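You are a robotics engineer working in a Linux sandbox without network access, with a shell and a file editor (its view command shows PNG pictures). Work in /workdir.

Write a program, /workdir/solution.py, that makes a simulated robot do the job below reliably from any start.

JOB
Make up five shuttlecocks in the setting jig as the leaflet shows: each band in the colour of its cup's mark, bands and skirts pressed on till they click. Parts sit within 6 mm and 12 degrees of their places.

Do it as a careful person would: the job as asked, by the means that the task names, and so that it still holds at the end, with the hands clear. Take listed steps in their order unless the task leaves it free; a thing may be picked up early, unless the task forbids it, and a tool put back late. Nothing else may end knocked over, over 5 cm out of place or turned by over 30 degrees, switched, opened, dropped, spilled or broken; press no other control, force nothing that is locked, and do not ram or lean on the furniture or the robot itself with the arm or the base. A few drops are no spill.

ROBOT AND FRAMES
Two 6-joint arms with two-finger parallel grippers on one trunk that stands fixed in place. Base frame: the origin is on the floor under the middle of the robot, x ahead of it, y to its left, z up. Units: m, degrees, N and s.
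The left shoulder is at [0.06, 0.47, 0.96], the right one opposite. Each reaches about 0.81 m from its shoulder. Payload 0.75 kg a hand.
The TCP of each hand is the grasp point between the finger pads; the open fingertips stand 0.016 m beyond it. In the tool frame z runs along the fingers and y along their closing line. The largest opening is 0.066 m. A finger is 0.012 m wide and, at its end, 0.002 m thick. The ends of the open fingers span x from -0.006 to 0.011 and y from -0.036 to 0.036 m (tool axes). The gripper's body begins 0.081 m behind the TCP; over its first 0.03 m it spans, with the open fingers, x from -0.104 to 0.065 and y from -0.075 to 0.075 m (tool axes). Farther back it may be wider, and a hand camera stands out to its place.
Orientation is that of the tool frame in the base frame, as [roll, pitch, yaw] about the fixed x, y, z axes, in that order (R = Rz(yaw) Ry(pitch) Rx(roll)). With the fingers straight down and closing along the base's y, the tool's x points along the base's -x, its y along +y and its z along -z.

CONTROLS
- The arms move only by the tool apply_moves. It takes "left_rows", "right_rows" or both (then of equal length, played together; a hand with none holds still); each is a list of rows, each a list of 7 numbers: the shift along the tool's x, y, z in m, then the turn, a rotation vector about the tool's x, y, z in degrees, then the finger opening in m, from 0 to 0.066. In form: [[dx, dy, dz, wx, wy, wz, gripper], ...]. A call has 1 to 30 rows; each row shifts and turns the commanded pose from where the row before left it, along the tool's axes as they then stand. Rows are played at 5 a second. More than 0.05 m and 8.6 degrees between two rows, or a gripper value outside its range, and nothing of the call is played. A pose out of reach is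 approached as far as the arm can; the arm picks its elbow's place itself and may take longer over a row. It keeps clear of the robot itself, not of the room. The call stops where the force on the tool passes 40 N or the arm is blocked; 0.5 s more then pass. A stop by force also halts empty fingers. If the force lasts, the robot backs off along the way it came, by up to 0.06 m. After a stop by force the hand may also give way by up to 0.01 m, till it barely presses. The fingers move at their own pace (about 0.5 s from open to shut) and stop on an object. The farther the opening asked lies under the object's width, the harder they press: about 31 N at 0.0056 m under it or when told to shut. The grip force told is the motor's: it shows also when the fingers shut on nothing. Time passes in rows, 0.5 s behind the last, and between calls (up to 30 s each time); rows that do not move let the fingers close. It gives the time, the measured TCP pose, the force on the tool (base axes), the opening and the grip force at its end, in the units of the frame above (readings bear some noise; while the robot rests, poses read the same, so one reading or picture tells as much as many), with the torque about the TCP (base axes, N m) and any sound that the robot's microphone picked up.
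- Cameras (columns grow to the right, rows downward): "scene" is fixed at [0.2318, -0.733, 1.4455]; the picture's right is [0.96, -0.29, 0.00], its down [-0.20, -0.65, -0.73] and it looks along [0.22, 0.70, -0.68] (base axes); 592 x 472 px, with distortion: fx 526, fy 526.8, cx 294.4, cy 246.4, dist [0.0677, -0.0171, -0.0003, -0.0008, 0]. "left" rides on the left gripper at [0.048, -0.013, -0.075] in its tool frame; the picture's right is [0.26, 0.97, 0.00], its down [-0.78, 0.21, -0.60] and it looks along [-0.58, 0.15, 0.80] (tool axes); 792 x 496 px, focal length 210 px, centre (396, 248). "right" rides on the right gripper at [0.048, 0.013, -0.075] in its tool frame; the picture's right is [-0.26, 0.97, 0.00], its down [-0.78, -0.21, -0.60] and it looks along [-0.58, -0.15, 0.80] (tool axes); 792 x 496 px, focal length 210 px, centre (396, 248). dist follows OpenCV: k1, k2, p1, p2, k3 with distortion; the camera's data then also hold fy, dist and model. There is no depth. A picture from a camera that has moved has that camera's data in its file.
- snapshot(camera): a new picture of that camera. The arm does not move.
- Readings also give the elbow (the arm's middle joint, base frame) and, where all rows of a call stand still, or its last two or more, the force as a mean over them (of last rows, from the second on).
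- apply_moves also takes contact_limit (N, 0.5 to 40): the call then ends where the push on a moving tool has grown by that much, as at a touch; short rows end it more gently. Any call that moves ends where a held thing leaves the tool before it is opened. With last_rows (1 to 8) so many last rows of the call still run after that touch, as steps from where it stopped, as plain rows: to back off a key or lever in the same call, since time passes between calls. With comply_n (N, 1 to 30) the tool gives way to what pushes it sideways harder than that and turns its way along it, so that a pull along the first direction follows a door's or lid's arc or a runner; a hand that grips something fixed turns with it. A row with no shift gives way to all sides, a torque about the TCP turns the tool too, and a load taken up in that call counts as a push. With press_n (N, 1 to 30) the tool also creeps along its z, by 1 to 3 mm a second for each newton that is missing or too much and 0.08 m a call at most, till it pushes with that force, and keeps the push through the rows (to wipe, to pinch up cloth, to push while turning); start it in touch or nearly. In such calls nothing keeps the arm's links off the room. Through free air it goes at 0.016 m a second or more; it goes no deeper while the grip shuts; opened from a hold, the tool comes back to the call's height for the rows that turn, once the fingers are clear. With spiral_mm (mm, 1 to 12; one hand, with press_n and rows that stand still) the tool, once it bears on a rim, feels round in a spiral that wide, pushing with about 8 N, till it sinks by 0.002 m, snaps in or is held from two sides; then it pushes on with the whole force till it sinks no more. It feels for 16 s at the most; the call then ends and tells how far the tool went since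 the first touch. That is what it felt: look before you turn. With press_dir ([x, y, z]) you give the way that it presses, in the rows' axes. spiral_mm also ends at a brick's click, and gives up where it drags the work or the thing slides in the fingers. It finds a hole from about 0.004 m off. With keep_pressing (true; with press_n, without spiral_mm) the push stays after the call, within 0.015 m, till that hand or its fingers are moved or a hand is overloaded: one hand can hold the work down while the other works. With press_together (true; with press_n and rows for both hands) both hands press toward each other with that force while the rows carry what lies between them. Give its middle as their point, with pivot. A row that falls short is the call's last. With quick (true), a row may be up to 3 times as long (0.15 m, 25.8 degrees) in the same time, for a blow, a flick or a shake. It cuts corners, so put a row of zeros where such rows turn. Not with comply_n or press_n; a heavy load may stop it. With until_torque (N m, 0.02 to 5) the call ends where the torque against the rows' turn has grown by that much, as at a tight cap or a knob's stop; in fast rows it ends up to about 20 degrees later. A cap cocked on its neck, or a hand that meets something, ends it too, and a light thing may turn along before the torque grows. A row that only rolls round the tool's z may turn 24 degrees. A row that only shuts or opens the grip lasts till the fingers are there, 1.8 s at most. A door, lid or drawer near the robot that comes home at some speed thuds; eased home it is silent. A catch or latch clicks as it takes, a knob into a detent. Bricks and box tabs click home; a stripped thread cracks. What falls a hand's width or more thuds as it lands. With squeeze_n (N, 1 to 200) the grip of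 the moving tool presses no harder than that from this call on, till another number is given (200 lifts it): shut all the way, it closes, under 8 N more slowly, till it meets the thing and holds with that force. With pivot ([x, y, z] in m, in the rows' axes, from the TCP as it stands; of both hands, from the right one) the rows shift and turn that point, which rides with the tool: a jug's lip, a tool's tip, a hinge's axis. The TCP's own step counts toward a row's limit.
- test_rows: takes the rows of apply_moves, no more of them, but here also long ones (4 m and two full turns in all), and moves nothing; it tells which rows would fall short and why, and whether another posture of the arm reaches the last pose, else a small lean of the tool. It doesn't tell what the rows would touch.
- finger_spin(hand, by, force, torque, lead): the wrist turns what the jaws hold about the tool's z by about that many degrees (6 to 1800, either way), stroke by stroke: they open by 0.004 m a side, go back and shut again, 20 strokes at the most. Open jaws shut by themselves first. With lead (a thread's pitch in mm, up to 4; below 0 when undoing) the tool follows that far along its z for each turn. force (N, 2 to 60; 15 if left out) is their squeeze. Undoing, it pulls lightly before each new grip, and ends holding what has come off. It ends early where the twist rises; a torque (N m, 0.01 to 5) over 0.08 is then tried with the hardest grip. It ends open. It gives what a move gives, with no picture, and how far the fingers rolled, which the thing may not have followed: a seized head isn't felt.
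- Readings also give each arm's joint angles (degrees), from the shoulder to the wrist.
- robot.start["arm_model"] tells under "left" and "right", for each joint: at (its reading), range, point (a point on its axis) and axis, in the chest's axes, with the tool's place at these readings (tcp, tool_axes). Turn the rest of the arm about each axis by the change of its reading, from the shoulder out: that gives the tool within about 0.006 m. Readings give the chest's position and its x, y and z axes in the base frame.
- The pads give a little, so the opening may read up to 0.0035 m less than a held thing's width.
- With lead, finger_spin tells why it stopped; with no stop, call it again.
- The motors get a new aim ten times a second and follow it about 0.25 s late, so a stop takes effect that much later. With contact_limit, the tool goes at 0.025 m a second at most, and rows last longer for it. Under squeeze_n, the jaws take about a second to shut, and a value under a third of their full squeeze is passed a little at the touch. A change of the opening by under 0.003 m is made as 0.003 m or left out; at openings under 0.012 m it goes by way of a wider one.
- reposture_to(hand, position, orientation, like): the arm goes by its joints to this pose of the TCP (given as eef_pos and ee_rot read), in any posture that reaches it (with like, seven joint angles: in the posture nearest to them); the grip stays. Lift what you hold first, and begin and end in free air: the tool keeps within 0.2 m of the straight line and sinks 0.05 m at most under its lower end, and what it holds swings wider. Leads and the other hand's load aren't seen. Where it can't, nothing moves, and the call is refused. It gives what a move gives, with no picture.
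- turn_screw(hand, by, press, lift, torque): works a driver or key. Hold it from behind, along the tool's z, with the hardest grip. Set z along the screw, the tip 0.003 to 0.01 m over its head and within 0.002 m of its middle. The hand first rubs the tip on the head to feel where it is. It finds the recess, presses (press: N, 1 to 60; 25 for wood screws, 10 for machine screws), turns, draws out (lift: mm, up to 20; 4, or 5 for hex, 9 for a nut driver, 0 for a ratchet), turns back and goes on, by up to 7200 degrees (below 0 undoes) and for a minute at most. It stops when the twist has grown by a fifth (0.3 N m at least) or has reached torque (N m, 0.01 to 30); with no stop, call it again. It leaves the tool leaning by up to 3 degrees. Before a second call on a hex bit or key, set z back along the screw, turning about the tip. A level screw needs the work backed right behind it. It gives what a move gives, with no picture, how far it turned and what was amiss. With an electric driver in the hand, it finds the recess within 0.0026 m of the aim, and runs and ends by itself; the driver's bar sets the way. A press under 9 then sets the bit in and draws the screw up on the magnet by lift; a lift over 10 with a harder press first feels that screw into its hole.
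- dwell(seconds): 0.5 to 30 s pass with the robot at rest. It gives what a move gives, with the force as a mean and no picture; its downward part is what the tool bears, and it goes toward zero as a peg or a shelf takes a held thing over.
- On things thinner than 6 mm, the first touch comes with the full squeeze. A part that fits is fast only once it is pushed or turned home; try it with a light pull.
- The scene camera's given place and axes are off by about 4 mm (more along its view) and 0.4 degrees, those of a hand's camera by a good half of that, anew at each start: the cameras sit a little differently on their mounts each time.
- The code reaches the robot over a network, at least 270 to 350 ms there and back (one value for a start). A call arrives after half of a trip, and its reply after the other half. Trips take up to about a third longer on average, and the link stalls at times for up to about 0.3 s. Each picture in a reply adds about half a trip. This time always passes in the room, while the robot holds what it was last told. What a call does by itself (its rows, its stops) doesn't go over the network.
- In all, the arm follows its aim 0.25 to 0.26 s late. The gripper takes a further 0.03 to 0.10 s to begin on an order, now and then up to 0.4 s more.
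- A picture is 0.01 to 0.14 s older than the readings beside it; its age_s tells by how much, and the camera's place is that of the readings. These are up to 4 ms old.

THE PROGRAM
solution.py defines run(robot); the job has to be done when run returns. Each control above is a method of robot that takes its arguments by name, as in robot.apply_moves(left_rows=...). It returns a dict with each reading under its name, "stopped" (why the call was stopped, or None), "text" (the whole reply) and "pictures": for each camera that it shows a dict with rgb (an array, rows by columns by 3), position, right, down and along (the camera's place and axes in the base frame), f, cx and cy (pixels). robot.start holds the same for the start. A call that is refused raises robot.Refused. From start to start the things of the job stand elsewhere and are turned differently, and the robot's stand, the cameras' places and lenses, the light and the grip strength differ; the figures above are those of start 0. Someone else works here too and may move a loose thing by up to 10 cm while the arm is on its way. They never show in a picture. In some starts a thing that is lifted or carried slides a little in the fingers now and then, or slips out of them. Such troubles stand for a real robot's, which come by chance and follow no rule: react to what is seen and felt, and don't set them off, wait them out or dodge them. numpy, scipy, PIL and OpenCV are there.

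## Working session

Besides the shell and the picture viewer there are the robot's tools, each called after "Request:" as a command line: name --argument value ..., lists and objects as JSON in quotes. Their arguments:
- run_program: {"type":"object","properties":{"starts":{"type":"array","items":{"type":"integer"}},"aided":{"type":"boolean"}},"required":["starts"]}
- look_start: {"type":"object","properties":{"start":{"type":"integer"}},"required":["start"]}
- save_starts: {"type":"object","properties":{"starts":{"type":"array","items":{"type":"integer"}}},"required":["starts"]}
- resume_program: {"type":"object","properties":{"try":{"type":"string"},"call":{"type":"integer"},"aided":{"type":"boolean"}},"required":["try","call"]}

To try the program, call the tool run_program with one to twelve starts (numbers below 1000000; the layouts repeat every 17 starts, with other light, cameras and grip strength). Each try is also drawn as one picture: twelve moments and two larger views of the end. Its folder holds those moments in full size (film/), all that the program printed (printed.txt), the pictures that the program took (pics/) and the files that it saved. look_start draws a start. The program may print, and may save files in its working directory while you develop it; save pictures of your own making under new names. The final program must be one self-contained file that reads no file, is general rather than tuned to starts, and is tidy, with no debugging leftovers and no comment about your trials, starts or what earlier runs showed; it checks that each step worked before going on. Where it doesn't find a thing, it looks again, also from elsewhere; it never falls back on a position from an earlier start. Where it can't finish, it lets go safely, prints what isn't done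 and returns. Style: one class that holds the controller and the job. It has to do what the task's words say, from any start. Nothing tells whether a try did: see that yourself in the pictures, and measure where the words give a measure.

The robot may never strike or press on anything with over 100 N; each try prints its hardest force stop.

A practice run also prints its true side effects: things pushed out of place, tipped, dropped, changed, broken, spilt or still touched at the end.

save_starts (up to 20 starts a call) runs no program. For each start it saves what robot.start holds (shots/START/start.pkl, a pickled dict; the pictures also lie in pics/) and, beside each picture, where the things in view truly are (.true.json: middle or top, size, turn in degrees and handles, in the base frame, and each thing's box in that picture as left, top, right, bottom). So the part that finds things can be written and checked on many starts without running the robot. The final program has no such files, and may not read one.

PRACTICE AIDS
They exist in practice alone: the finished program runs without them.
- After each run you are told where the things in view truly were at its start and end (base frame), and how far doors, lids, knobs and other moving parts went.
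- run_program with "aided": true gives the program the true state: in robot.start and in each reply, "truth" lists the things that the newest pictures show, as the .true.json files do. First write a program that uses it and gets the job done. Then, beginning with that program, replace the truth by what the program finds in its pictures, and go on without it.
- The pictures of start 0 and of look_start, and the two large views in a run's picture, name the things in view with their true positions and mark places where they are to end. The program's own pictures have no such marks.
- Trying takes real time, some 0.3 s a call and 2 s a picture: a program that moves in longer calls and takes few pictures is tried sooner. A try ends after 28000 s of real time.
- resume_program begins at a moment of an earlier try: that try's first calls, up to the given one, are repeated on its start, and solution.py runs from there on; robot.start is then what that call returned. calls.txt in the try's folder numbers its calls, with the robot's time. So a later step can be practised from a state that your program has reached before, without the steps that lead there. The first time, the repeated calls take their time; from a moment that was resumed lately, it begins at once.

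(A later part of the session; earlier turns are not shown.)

```bash
cd /workdir && V=1 ./sum.sh $(ls runs | grep ^028) | sed -E 's/ L\[[^]]*\] \[[^]]*\]//g; s/missing \[\] //g; s/true //g' | cut -c1-400
```

```text
== 028_start119
 STOCK@45 (skirt, [64 277 8]/71, [-0 0 0]/72)
45 R band red [0 -266 16] g63 >[138 -378 13] q0.6 w25.8 T[-1.7 2.5 3.7]/106 <68 stopped in row 1 (right hand): the held thing left the tool]> P6.5/0 FAILED STOCK@114 (band, [65 -275 0]/0, [0 -0 0]/0) (skirt, [63 276 8]/67, [0 0 -1]/72)
114 L cork [0 72 6] g21 >2 q0.9 w22.5 T[1.6 -1. 1.1]/1 SLID T[0.7 -0. 0.4]/1 P-1.1/3 ok T[0. 0. 0.3]/0
145 R band red [65 -275 0] g27  FAILED STOCK@219 missing [('band', 'red')] (skirt, [64 277 9]/72, [-0 0 0]/72) STOCK@266 (band, [65 -275 0]/0, ) (skirt, [64 276 8]/71, [-0 0 0]/72)
266 R band red [65 -275 0] g27 >2 q0.7 w25.5 T[0.2 -0.3 -0.3]/1 P-1.4/18! ok
296 L skirt [155 308 7] g0 >[65 308 7] q0.5 w59.3 T[0.8 -2.8 3.7]/4 SLID T[0.7 -0.3 0.3]/4 P0.0/3 q0.5 w59.1 T[-0.3 0.1 0.3]/0 SLID T[0.1 -0. -0.1]/0 ok T[0. 0. 0.5]/0
328 L skirt [64 276 8]/71 g48 >[130 20 25] q0.3 w61.4 T[-0.5 3. 0.3]/6 SLID T[0.6 1.3 1.6]/6 P1.1/3 q0.3 w61.4 T[0.1 0.4 2.1]/0 SLID T[-0.3 0.8 1.7]/0 ok T[0. 0. 1.9]/0 TIPS3.5/12!  L21 ok T[-1. 1. -0.1]/2
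== 028_start120
 STOCK@36 
36 R band red [0 -266 16] g63 >[55 -402 13] q0.6 w25.2 T[-1.2 -0.9 1.9]/105 P-0.7/3 FAILED STOCK@96 (band, [66 -390 0]/0, [-10 -10 11]/105)
96 R cork [0 72 6] g15 >2 q0.9 w22.4 P-0.9/3 ok
126 R band red [66 -390 0] g8 >2 q0.7 w25.5 T[1. 0.9 -1.]/180 P-1.1/27 ok <182 stopped in row 6 (right hand): the force on the tool passed its limit at 45 N (the readings are from after the stop); the commanded pose i> TIPS-0.6/27  R16 FAILED T[1. 0. 0.1]/180 STOCK@218 (band, [130 20 25]/0, [1 0 0]/180) <242 stopped in row 4 (right hand): the force on the tool passed its limit at 40 N (the reading
278 R band red [130 20 25] g63 >[138 -378 13] q0.5 w25.5 T[-0.8 0.7 2.4]/76 P-1.5/3 ok STOCK@341 (band, [144 -372 12]/94, [0 -1 0]/90)
341 R band red [144 -372 12]/94 g40 >[57 -325 -0] q0.2 w26.0 T[-0.6 -0.3 -0.3]/1 P0.1/3 ok
372 R band red [57 -325 -0] g8 >2 q0.6 w25.8 T[0.5 0.1 0.3]/0 P0.3/12! ok
400 L skirt [200 392 7] g21 >2 q0.5 w61.0 SLID P1.0/3 q0.5 w60.8 SLID ok TIPS2.4/15!  R14 ok
== 028_start122
 STOCK@36 
36 R band red [0 -266 16] g63 >[55 -398 13] q0.8 w26.3 T[-0.5 0.6 1.1]/106 P5.7/3 FAILED STOCK@100 (band, [68 -408 0]/0, [-0 0 0]/180)
100 L cork [0 24 6] g21 >2 q0.9 w22.6 T[0.3 -0.1 0.]/0 P-0.8/3 ok T[0. 0. 0.3]/0
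129 R band red [68 -408 0] g15  FAILED STOCK@167 (band, [15 -426 0]/0, )
167 R band red [15 -426 0] g15 >[57 -50 0] q0.8 w25.5 T[0.7 0.6 -0.6]/180 P0.1/3 ok
191 L band red [57 -49 0] g21 >2 q0.6 w25.9 T[0.2 0.6 -0.2]/180 P-3.1/27 ok <250 stopped in row 5 (left hand): the force on the tool passed its limit at 42 N (the readings are from after the stop); the commanded pose is> TIPS-0.7/30  L22 FAILED T[0. 0. 0.1]/179 STOCK@289 (band, [130 20 25]/0, [0 0 0]/179) <310 stopped in row 5 (left hand): the force on the tool passed its limit at 42 N (the readin
349 L band red [130 20 25] g63  FAILED STOCK@422 (band, [129 19 22]/0, [1 1 2]/178) <442 stopped in row 3 (left hand): the force on the tool passed its limit at 40 N (the readings are from after the stop); the commanded pose is> TIPS0.0/30  L22 FAILED T[0. 0. 0.1]/178 STOCK@482 (band, [130 20 25]/0, [0 0 0]/178) <504 stopped in row 6 (left hand): the force on the tool passed its limit at 40 N (the
544 L band red [130 20 25] g63  FAILED STOCK@581 (band, [130 20 25]/0, [0 1 0]/178) <600 stopped in row 7 (left hand): the force on the tool passed its limit at 40 N (the readings are from after the stop); the commanded pose is> TIPS0.6/30  L29 FAILED T[0. 0. 0.1]/179 STOCK@638 (band, [130 20 25]/0, [0 0 0]/179) TIPS0.9/33  L34 FAILED T[0. 0. 0.1]/179 STOCK@702 (band, [130 20 25]/0, [0 0 0]/179)
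702 L band red [130 20 25] g63 >[59 -75 13] q0.6 w26.3 T[1. 0.1 1.5]/75 P0.0/3 FAILED STOCK@763 (band, [46 -73 0]/0, [0 0 0]/0)
763 L band red [46 -73 0] g27 >2 q0.7 w25.9 T[-0.5 0.1 -0.4]/0 P-0.7/18! ok
796 R cone [228 -101 0] g48 >[220 -380 0] q0.6 w16.3 T[0.6 -1.7 1.9]/0 P-1.2/3 ok T[3. -1. 0.2]/0
834 L skirt [200 392 7] g21 >2 q0.4 w62.9 SLID P4.0/3 q0.5 w62.5 SLID q0.5 w62.5 P-1.2/3 q0.5 w61.8 SLID ok TIPS2.8/9!  L21 ok
== 028_start125
 STOCK@36  EXC
```

```bash
cd /workdir && ls && wc -l src/*.py && cat mk.sh && cat src/h_work.py
```

```text
__pycache__
at.sh
dev
lg.sh
mk.sh
od2.sh
odd.sh
old
pics
runs
shots
solution.py
src
start0
sum.sh
tools_truth.py
  131 src/a_geom.py
  138 src/b_model.py
  300 src/c_vision.py
  140 src/d_plan.py
  262 src/e_core.py
  239 src/f_find.py
  117 src/g_route.py
  214 src/h_work.py
   10 src/z_run.py
 1551 total
#!/bin/sh
cd /workdir
if [ -n "$1" ]; then cat src/[a-y]_*.py dev/x_base.py dev/$1.py > solution.py; else cat src/*.py > solution.py; fi
python -m py_compile solution.py

    # ------------------------------------------------------------ picking up, putting down and pressing

    def undisturbed(self, arm):
        """Whether the loose cones round the hand still stand where they are believed to."""
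        near = [cone for cone in self.loose('cone') if cone is not arm.load and apart(cone.pose, self.tool(arm)) < 170]
        matches = [self.recheck([arm.view], copy(cone)) for cone in near]
        return not any(match.shown > 30 and match.quality < FAINT for match in matches)

    def rise(self, arm, height):
        """Lifts the hand straight up, and makes sure of its command if a move has been cut short."""
        done = self.move(arm, lifted(self.tool(arm), height + 30 * arm.adrift), 4)
        if arm.adrift:
            self.reposture(arm, forward(arm.joints))
        return done

    def holds(self, arm):
        return arm.load is not None and arm.width > .4 * arm.grasp.width

    def pick(self, arm, part, grasp, tool):
        """Takes a part up; on the way down it checks twice that the part is still there."""
        self.use(arm)
        arm.opening = grasp.opening
        tips = apply(tool, hand_shape(arm.opening))[:, 2].min()
        gate = max(body(part)[:, 2].max() - tips, 4) + 2
        aside = grasp.aside * (tool @ grasp.held)[:3, 0] * (tilt_of(part.pose) < 35 * DEG)
        for step, height in ((self.travel, max(88 - tips, gate + 16)), (self.move, gate + 3)):
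            if not step(arm, pose(aside + height * UP) @ tool):
                return False
            before = part.pose
            if self.recheck([self.look(arm)], part).quality < FAINT or not self.undisturbed(arm):
                return False
            tool = carried_along(tool, before, part.pose)
        arm.view = None
        if aside.any():
            ready = self.move(arm, pose(aside + 4 * UP) @ tool, 3) and self.descend(arm, pose(aside) @ tool, 2, 1)
        else:
            ready = self.descend(arm, tool, gate + 2, .7 if arm.opening == OPEN else 2)
        for _ in range(4):
            ready = ready and self.move(arm, lifted(tool, 1.5 if aside.any() else 2.5), 2) and self.descend(arm, tool, .2, .7)
            if self.tool(arm)[2, 3] > tool[2, 3] - 2.2 and apart(self.tool(arm), tool) < 2:
                break
        if not (ready and self.grip(arm, 0) and -6 < arm.width - grasp.width < 3.5):
            return False
        part.pose = tool @ grasp.held
        arm.load, arm.held, arm.grasp = part, inverse(self.tool(arm)) @ part.pose, grasp
        arm.held[1, 3] -= apply(arm.held, grasp.height * UP)[1]
        return self.rise(arm, 10) and self.holds(arm)

    def check_load(self, arm):
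        """Looks how the part sits in the fingers and takes that over if it has slid; tells how far it has risen."""
        view, part, before = self.look(arm), arm.load, arm.held
        shift, degrees = KINDS[part.kind].blur
        doubt = wobble(arm.grasp.height, arm.held[:3, :3].T, (1, .3, 2), (1.2, 2, 1))
        near, far = (fit([(view, inverse(arm.camera) @ arm.held)], scale * doubt, part_outline(part.kind, part.colour))
                     for scale in (1, 25))
        match = far if far.hits > 1.3 * near.hits and far.quality > LIKELY else near
        if match.quality > FAINT and (length(match.step[:3]) > shift or length(match.step[3:5]) > degrees * DEG):
            arm.held = arm.held @ nudge(match.step)
        return (self.tool(arm) @ (arm.held - before))[2, 3]

    def press(self, arm, goal, gate, most):
        """Feeds the tool down to a pose, pushing harder wherever it sticks; tells how far above that pose it ends.

        It pushes only lightly where it sticks high up, and gives up where the tool is drawn aside.
        """
        going = self.move(arm, lifted(goal, gate + 4), 3) and self.descend(arm, goal, gate, .6)
        push, above = 0, self.tool(arm)[2, 3] - goal[2, 3]
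        while going and push <= (most if above < gate / 2 else 3) and above > -gate / 2 and not self.clicked:
            going = self.push_step(arm, lifted(goal, above - 1.4), push)
            if not going or apart(self.tool(arm), goal) > 3.5:
                break
            sunk = above - (self.tool(arm)[2, 3] - goal[2, 3])
            above, push = above - sunk, push + min(push + 1, 3) if sunk < .6 else push * (sunk < 2.2 or push > 3)
        if going:
            self.push_step(arm, self.tool(arm))
        return above

    def put(self, arm, place, cup=None):
        """Sets the held part down at a pose and tells whether it stays there; a band is pressed on at once."""
        part, entry, self.clicked = arm.load, KINDS[arm.load.kind].entry, False
        snug = part.kind != 'cone' and any(apart(place, seat) < 2 for seat in self.seats(part.kind))
        planned, slack = place @ inverse(arm.held), 8 if not snug else 2.1 if part.kind == 'band' else 3.4
        if not self.travel(arm, lifted(planned, entry + 14)):
            return False
        for offset in NUDGES:
            self.check_load(arm)
            goal = pose((*offset, 0)) @ place @ inverse(arm.held)
            joints = self.joints_for(arm, goal)
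            if tilt_of(inverse(planned) @ goal) > 18 * DEG or (np.clip(joints, *STOPS) != joints).any():
                return False
            above = self.press(arm, goal, entry + 1, 27 if part.kind == 'band' and cup is not None else 3)
            if part.kind == 'skirt':
                above += self.check_load(arm)
            if self.clicked or above < slack or not self.holds(arm):
                break
            self.rise(arm, max(entry + 8 - above, 4))
        else:
            return False
        self.release(arm)
        part.pose = place
        if self.clicked and place[2, 3] > KINDS['cork'].height:
            part.cup = int(length(CUPS - place[:2, 3]).argmin())
        return part.kind == 'band' and cup is not None or self.recheck([self.look(arm)], part).quality > LIKELY

    def release(self, arm):
        """Opens the fingers and lifts them off whatever is between them."""
        if arm.opening < 8:
            self.grip(arm, arm.width + 12)
        arm.load = None
        self.rise(arm, 20)

    def let_go(self, arm):
        """Sets whatever a hand still holds down on a free place, tilted as it may be, and lifts the open hand clear."""
        if self.holds(arm):
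            kind, heights = arm.load.kind, self.heights(arm.load)
            maps = with_margins(heights)
            ways = [self.prices([arm.grasp], place, maps) + (tilt_of(place),) for place in self.free_places(kind, True)]
            ways = [(price[arm.side, 0] + 3 * tilt, tools[arm.side, 0]) for price, tools, tilt in ways]
            for price, tool in sorted(ways, key=lambda way: way[0])[:3]:
                place = tool @ arm.grasp.held
                if tilt_of(inverse(arm.grasp.held) @ arm.held) > 10 * DEG:
                    place = resting(heights, kind, apply(place, [KINDS[kind].bulk * UP])[:, :2], (tool @ arm.held)[:3, :3])[0]
                if np.isfinite(price) and self.holds(arm) and self.rise(arm, 10):
                    self.put(arm, place)
        if self.holds(arm):
            clearance = gap(heights, apply(self.tool(arm) @ arm.held, KINDS[kind].shape))
            self.press(arm, lifted(self.tool(arm), -clearance), 8, 1)
        if arm.load:
            arm.view = None
        self.release(arm)

    def press_home(self, part, cup):
        """Presses a band or skirt that sits on its cork; tells whether it has clicked."""
        maps = with_margins(self.heights(part, *(other for other in self.parts if other.cup == cup)))
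        price, tools = self.prices(PRESSES[part.kind], in_jig(part.kind, cup), maps, RESERVE)
        side, way = np.unravel_index((price + [[.5 * arm.parked] for arm in self.arms]).argmin(), price.shape)
        arm, tool, gate, self.clicked = self.arms[side], tools[side, way], 16 if part.kind == 'skirt' else 7, False
        if np.isinf(price[side, way]):
            return False
        self.use(arm)
        arm.opening = PRESSES[part.kind][way].opening
        if self.travel(arm, lifted(tool, gate + 16)):
            self.look(arm)
            self.press(arm, tool, gate, 33)
            self.grip(arm, .6 * arm.opening)
        self.rise(arm, gate + 20)
        arm.view = None
        if not self.clicked:
            self.failures.append(tool)
        return self.clicked

    # ------------------------------------------------------------ the job

    def carry_out(self, leg):
        """Does one leg and tells whether it worked; if not, what is still held goes back or to a free place."""
        arm, part = leg.arm, leg.part
        picked = self.pick(arm, part, leg.grasp, leg.tool)
        if picked and self.put(arm, leg.place, leg.cup):
            return True
        if arm.load is None or self.holds(arm):
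            self.failures.append(leg.place @ inverse(leg.grasp.held) if picked else leg.tool)
        self.let_go(arm)
        return False

    def advance(self, kind, cup):
        """Does the next thing that a step of the leaflet calls for; tells whether it worked, or None if there is none."""
        for arm in self.arms:
            arm.view = None
        parts = [part for part in self.loose() if (part.kind, part.colour) == self.wanted(kind, cup)]
        part = next((part for part in parts if sits(part, in_jig(kind, cup))), None)
        if part and kind == 'band' and self.refusals[cup] >= 2:
            leg, self.refusals[cup] = self.open_route([part], over=True), 0
        elif part:
            if kind not in PRESSES or self.press_home(part, cup):
                part.pose, part.cup = in_jig(kind, cup), cup
            self.refusals[cup] += part.cup is None
            return part.cup == cup
        else:
            leg = parts and self.next_leg(parts, cup)
        return self.carry_out(leg) if leg else None

    def unfinished(self):
        done = [(part.kind, part.cup) for part in self.parts]
        return [step for step in STEPS if step not in done]

    def work(self):
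        """Always works at the leaflet's first open step; after a setback the table is looked over anew."""
        self.survey(self.find_bearings())
        effort = Counter()
        while self.unfinished():
            kind, cup = step = self.unfinished()[0]
            if effort[step] > PATIENCE:
                raise RuntimeError(f'no {kind} could be fitted in cup {cup + 1}')
            worked = self.advance(kind, cup)
            effort[step] += 10 if worked is None else 1 if worked else 3
            if worked and not self.unfinished():
                worked = self.inspect([self.look_at(spot, 170) for spot in CUPS[::-2]])
            if not worked:
                self.survey([arm.view for arm in self.arms if arm.view])

    def finish(self):
        """Empties the hands, takes them clear of the work and tells what is left to do."""
        for arm in self.arms:
            try:
                if arm.load:
                    self.let_go(arm)
                if not arm.parked:
                    self.park(arm)
            except (RuntimeError, self.robot.Refused) as error:
                print(f'The {arm.name} arm could not be parked: {error}')
        left = [f'the {kind} of cup {cup + 1}' for kind, cup in self.unfinished()]
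        left += ['a band or skirt that was heard to pop off again'] * self.popped
        print(f'Not done: {", ".join(left)}.' if left else 'All five shuttlecocks are made up.')
```

```bash
cd /workdir && cat src/a_geom.py src/b_model.py
```

```text
"""Makes up five shuttlecocks in the setting jig: cork, band, skirt, then the cone.

Lengths are in mm, angles in radians and poses are 4 x 4 matrices, or stacks of them. The job is planned in the
station's frame: its origin lies on the table in line with the cork and band trays, x points to the jig, z up.
"""
import re
from collections import Counter
from contextlib import suppress
from copy import copy
from types import SimpleNamespace

import cv2
import numpy as np
from numpy.linalg import inv as inverse
from scipy.spatial.transform import Rotation

DEG = np.pi / 180
UP = np.array([0., 0., 1.])


# ---------------------------------------------------------------- poses and kinematics

SHOULDER = {'left': np.array([60., 470., 960.]), 'right': np.array([60., -470., 960.])}
UPPER_ARM, FOREARM, HAND = 305.85, 300., 199.7
OPEN = 66.


def turn(vector):
    return cv2.Rodrigues(np.array(vector, float))[0]


def in_plane(first, second, angle):
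    axes = np.tile(np.eye(3), (*np.shape(angle), 1, 1))
    axes[..., first, first] = axes[..., second, second] = np.cos(angle)
    axes[..., second, first], axes[..., first, second] = np.sin(angle), -np.sin(angle)
    return axes


def about_y(angle):
    return in_plane(2, 0, angle)


def about_z(angle):
    return in_plane(0, 1, angle)


def pose(place=(0, 0, 0), axes=np.eye(3)):
    result = np.zeros((*np.broadcast_shapes(np.shape(place)[:-1], axes.shape[:-2]), 4, 4))
    result[..., :3, :3], result[..., :3, 3], result[..., 3, 3] = axes, place, 1
    return result


def apply(frame, points):
    place = frame[..., None, :3, 3] if frame.ndim > 2 else frame[:3, 3]
    return np.asarray(points, float) @ frame[..., :3, :3].swapaxes(-1, -2) + place


def lifted(frame, height):
    return pose(np.multiply.outer(height, UP)) @ frame


def tilt_of(frame):
    return np.arccos(np.clip(frame[2, 2], -1, 1))


def nudge(step):
    """The pose that shifts by step[:3] and turns by the rotation vector step[3:]."""
    return pose(step[:3], turn(step[3:]))


def between(first, second):
    """The shift and the turn from one pose to another, in the axes that both are given in."""
    turned = Rotation.from_matrix(second[:3, :3] @ first[:3, :3].T).as_rotvec()
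    return np.r_[second[:3, 3] - first[:3, 3], turned]


def carried_along(frame, before, after):
    """Moves a frame as a round thing has moved from one pose to another, leaving out any spin about its axis."""
    return pose(after[:3, 3], turn(np.cross(before[:3, 2], after[:3, 2]))) @ pose(-before[:3, 3]) @ frame


def length(vectors):
    return np.linalg.norm(vectors, axis=-1)


def apart(first, second):
    """How far two poses lie from each other as seen from above."""
    return length(first[..., :2, 3] - second[..., :2, 3])


def unit(vectors):
    return vectors / np.maximum(length(vectors), 1e-9)[..., None]


def spread(*sigmas):
    return np.diag(np.square(np.hstack(sigmas), dtype=float))


def lattice(*values):
    """All combinations of the values, one to a row."""
    return np.stack(np.meshgrid(*values, indexing='ij'), -1).reshape(-1, len(values)).astype(float)


def forward(joints):
    """The tool's pose from the shoulder."""
    waist, shoulder, elbow, roll, pitch, spin = np.moveaxis(joints, -1, 0)
    upper = about_z(waist) @ about_y(shoulder)
    fore = upper @ about_y(elbow)
    axes = fore @ about_z(roll) @ about_y(pitch) @ about_z(spin)
    return pose(UPPER_ARM * upper[..., 2] + FOREARM * fore[..., 2] + HAND * axes[..., 2], axes)


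def backward(tool):
    """The joints for a pose from the shoulder; the elbow is never stretched out straight."""
    x, y, z = np.moveaxis(tool[..., :3, 3] - HAND * tool[..., :3, 2], -1, 0)
    elbow = np.arccos(np.clip((x * x + y * y + z * z - UPPER_ARM ** 2 - FOREARM ** 2) / (2 * UPPER_ARM * FOREARM), -.9, .975))
    shoulder = np.arctan2(np.hypot(x, y), z) - np.arctan2(FOREARM * np.sin(elbow), UPPER_ARM + FOREARM * np.cos(elbow))
    waist = np.arctan2(y, x)
    rest = about_y(-shoulder - elbow) @ about_z(-waist) @ tool[..., :3, :3]
    roll, pitch = np.arctan2(rest[..., 1, 2], rest[..., 0, 2]), np.arccos(np.clip(rest[..., 2, 2], -1, 1))
    rest = about_y(-pitch) @ about_z(-roll) @ rest
    return np.stack([waist, shoulder, elbow, roll, pitch, np.arctan2(rest[..., 1, 0], rest[..., 0, 0])], -1)


def weight_on(joints):
    """How much of the arm's weight each joint bears, on a scale of about one."""
    _, upper, elbow, roll, pitch, _ = np.moveaxis(joints, -1, 0)
    sine, cosine = np.sin(upper + elbow), np.cos(upper + elbow)
    fore = .7 * sine + .2 * (sine * np.cos(pitch) + cosine * np.cos(roll) * np.sin(pitch))
    return np.stack([0 * fore, np.sin(upper) + fore, fore, -sine * np.sin(roll) * np.sin(pitch),
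                     cosine * np.sin(pitch) + sine * np.cos(roll) * np.cos(pitch), 0 * fore], -1)


# ---------------------------------------------------------------- what the station, the parts and the hand are like

def circles(profile, count=32):
    """Points round the z axis at each (radius, height) of a profile."""
    angles = np.arange(count) * 2 * np.pi / count
    radius, height = np.array(profile, float).T[..., None]
    return np.stack([radius * np.cos(angles), radius * np.sin(angles), height + 0 * angles], -1).reshape(-1, 3)


def walk(corners, stride):
    """Points along a line through the corners, at most a stride apart."""
    return np.concatenate([np.linspace(start, end, int(length(np.subtract(end, start)) / stride) + 2)[:-1]
                           for start, end in zip(corners, corners[1:])] + [corners[-1:]])


def revolved(*profile):
    """Points all over a round thing."""
    return circles(walk(profile, 2), int(3 * max(profile)[0]))


def loft(stride, *sections):
    """Points all over a block that runs through rectangles, each given as (z, x from, x to, y from, y to)."""
    points, levels = [], walk(sections, 1.3 * stride)
    for number, (z, *sides) in enumerate(levels):
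        xs, ys = (np.linspace(low, high, int((high - low) / stride) + 2) for low, high in (sides[:2], sides[2:]))
        ends = number in (0, len(levels) - 1)
        points += [lattice(xs, ys, z)] if ends else [lattice(xs, sides[2:], z), lattice(sides[:2], ys, z)]
    return np.concatenate(points)


TABLE_HEIGHT = 740.
# What lies farther to the side than this doesn't belong to the job.
HALF_WIDTH = 480
CUPS = [(130, y) for y in (188, 104, 20, -64, -148)]
CUP = revolved((0, 8), (13.3, 8), (13.3, 22.8), (17.5, 22.8))
COLOURS = ('red', 'green', 'blue')
# Plates: middle, half size, height of the top and of the edge that faces a camera, colour, colour around.
PLATES = [((130, 20), (39.9, 199.9), 6.1, 4.6, 'pale', 'table'), ((0, 120), (24, 125), 4, .3, 'tray', 'table'),
          ((0, -170), (24, 125), 4, .3, 'tray', 'table'), ((110, 350), (114, 66), 4, .3, 'tray', 'table')]
MARKS = [((x + side, y), (6.9, 19.9), 6.9, 6.9, 'mark', 'pale') for x, y in CUPS for side in (29, -29)]
JIG = lattice((90, 170), (-180, 220), (0, 8))
LEAFLET = np.array([(0, -210, 0), (0, 210, 0), (148, 210, 257), (148, -210, 257), (200, 210, 0), (200, -210, 0)], float)

# The parts are round, and profiles give (radius, height) from a part's foot up.
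# size: how large it is; bulk: the height of its widest part; lying: the tilts at which it is laid down, and may come to rest.
# pieces: the convex pieces that make its outline, each with how far its colour goes inward; slop: how ragged that is.
# rings: circles on it, as radius (below zero round a hole), height, both layers, depth, slop and shading.
# blur: the shift and the degrees by which the hand's camera can misjudge it between the fingers.
# seats: its places on the tray; holder: their shape. Its foot is at seated there and at fitted in the jig, and from
# entry above that it has to be in line.
KINDS = {
    'cork': SimpleNamespace(
        shape=revolved((0, 0), (4, 0), (11, 5.5), (13, 12), (13, 17), (12, 22.6), (0, 22.6)),
        height=22.6, size=26., bulk=12., lying=(90, 25, 48, 70, 115, 150, 180), colour='cork', slop=.3, blur=(1.4, 4),
        pieces=[(6, [(4, -1.5), (8.3, .9), (11, 3.9), (12.4, 6.9), (13, 10.9), (13, 16.7), (11.7, 22)])],
        rings=[(11.4, 22, 'tan', 'not tan', 5, .8, -1), (-6, 22, 'tan', 'dark', 5, .1, 0)],
        fills={'white': [(4, 1), (8, 3.5), (10.5, 8), (11.5, 13), (11.5, 17)], 'tan': [(3, 22), (7.5, 22), (9.5, 22)]},
        seats=[(0, y) for y in (216, 168, 120, 72, 24)], holder=revolved((0, 6), (12, 6), (12, 11), (14.5, 11)),
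        seated=6., fitted=8.4, entry=10.),
    'band': SimpleNamespace(
        shape=revolved((13, 0), (13, 5.7)),
        height=5.7, size=24., bulk=3., lying=(106, 18, 40, 90), colour='mark', blur=(3.5, 12),
        pieces=[], rings=[(12.5, 2.85, None, None, 3, .2, 0)], fills={None: [(12.5, 2), (12.5, 3.7)]},
        seats=[(0, y) for y in (-74, -122, -170, -218, -266)], holder=revolved((0, 19), (10, 19), (10, 16), (13, 16)),
        seated=16., fitted=25., entry=6.),
    'skirt': SimpleNamespace(
        shape=revolved((0, 0), (5.5, 0), (5.5, 5.2), (12.8, 5.2), (32, 63), (30, 67)),
        height=67., size=60., bulk=52., lying=(72, 20, 50, 95, 180), colour='pale', slop=.8, blur=(.5, 1),
        pieces=[(20, [(12.8, 5.2), (31.2, 55), (33, 64), (31, 67)])],
        rings=[(14.5, 18, 'thread', 'thread', 3, .1, 0), (18.25, 30.2, 'thread', 'thread', 3, .1, 0)],
        fills={'pale': [(8, 7), (21, 42), (24, 49), (27, 56), (28, 62)]},
        seats=[(65, 308), (155, 308), (20, 392), (110, 392), (200, 392)],
        holder=revolved((0, 7), (8, 7), (8, 12), (15, 12)), seated=7., fitted=25.6, entry=5.2),
    'cone': SimpleNamespace(
        shape=revolved((0, 0), (14, 0), (18.4, 15), (3.6, 15), (3.6, 50), (8.3, 50), (8.3, 69.5), (0, 69.5)),
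        height=69.5, size=48., bulk=12., lying=(101, 74), colour='orange', slop=.2, blur=(5, 4),
        pieces=[(18, [(14, 0), (18.4, 15)]), (4, [(3.6, 15), (3.6, 50)]), (8, [(8.3, 50), (8.3, 69.5)])], rings=[],
        fills={'orange': [(10, 3), (15, 12), (7, 14), (1, 25), (1, 42), (6, 54), (6, 66)]},
        seats=[], holder=None, seated=0., fitted=42., entry=11.)}
# A skirt's vanes, which hide its threads, reach from the first of these circles to the second.
VANES = ((21, 38), (31, 66))
# The leaflet's order: the first shuttlecock on its own, then the other four, one kind of part after the other.
# The tall parts begin at the end that is farthest from where they are kept.
STEPS = [(kind, 0) for kind in KINDS] + [(kind, 5 - cup if kind == 'skirt' else cup) for kind in KINDS for cup in range(1, 5)]

# Colours as log(G / R) and log(B / G), counted from the table's, and how far they may stray.
HUES = {'table': (0, 0, .2), 'tray': (0, .5, .35), 'pale': (-.29, .24, .22), 'red': (-1.6, .25, .9),
        'green': (.7, -.4, .65), 'blue': (.45, .9, .6), 'orange': (-1.1, -.8, .8), 'tan': (-.55, -.05, .3)}
LAYERS = [*HUES, 'mark', 'white', 'cork', 'dark', 'thread']

HAND_CAMERA = {'left': pose((47.6, -12.25, -74.87), about_z(-14.83 * DEG) @ about_y(-36.63 * DEG) @ about_z(90 * DEG)),
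               'right': pose((47.58, 11.98, -74.36), about_z(14.84 * DEG) @ about_y(-36.63 * DEG) @ about_z(90 * DEG))}
# The finger on the tool's +y side, counted from its pad: its crisp edges, and the corners of a hull round it.
FINGER_EDGES = [((-2.9, .27, 12.65), (-23.03, 5.79, -43.85), 24), ((5.1, .03, 16.11), (.55, -.03, 16.02), 4),
                ((15.74, 17.85, -21.53), (8.83, 3.84, 11.83), 16)]
FINGER_HULL = np.array([(-2, 0, 16), (8, 0, 16), (8, 2.1, 16), (-2, 2.1, 16), (-26, 6.4, -51), (29, 6, -51),
                        (17, 20, -25), (-15, 27, -40), (19, 27, -38)], float)
FINGERTIPS = np.array([2.8, 0, 16])
FINGER_ROOT = lattice((-27, 29), (6, 27), (-48, -74))
PALM = lattice((-116, 25), (-100, 100), (-74, -110))
FINGER = loft(6, (16, -2, 8, 0, 2), (-40, -22, 26, 5, 27), (-74, -27, 29, 6, 27))
BODY = np.concatenate([loft(10, (-74, -41, 27, -77, 77), (-110, -41, 27, -77, 77)),
                       loft(10, (-70, 27, 66, -25, 25), (-111, 27, 66, -25, 25)),
                       loft(10, (-90, -116, -41, -23, 23), (-140, -116, -41, -23, 23)),
                       loft(16, (-110, -35, 35, -35, 35), (-230, -35, 35, -35, 35))])


def hand_shape(opening):
    finger = FINGER + (0, opening / 2, 0)
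    return np.concatenate([finger, finger * (1, -1, 1), BODY])


def hand_hulls(opening):
    """What its own camera sees of a hand."""
    return [PALM] + [(hull + (0, opening / 2, 0)) * (1, side, 1) for hull in (FINGER_HULL, FINGER_ROOT) for side in (1, -1)]


def layer(name):
    """The index of a colour layer of a picture; 'not red' stands for all that isn't red."""
    return LAYERS.index(name[4:]) + len(LAYERS) if name.startswith('not ') else LAYERS.index(name)


def station_edges():
    """Points along the plates' edges: x, y, both heights, outward direction, depth of the plate, both layers."""
    rows = []
    for middle, half, top, facing, inside, outside in PLATES + MARKS:
        for out in np.array([(1, 0), (-1, 0), (0, 1), (0, -1)]):
            along = abs(out[::-1])
            count = int(along @ half)
            for part in (np.arange(count) + 1) / (count + 1) * 2 - 1:
                rows.append([*(middle + (out + part * along) * half), top, facing, *out, abs(out) @ half,
                             layer(inside), layer(outside)])
    return np.array(rows)


STATION_EDGES = station_edges()
```

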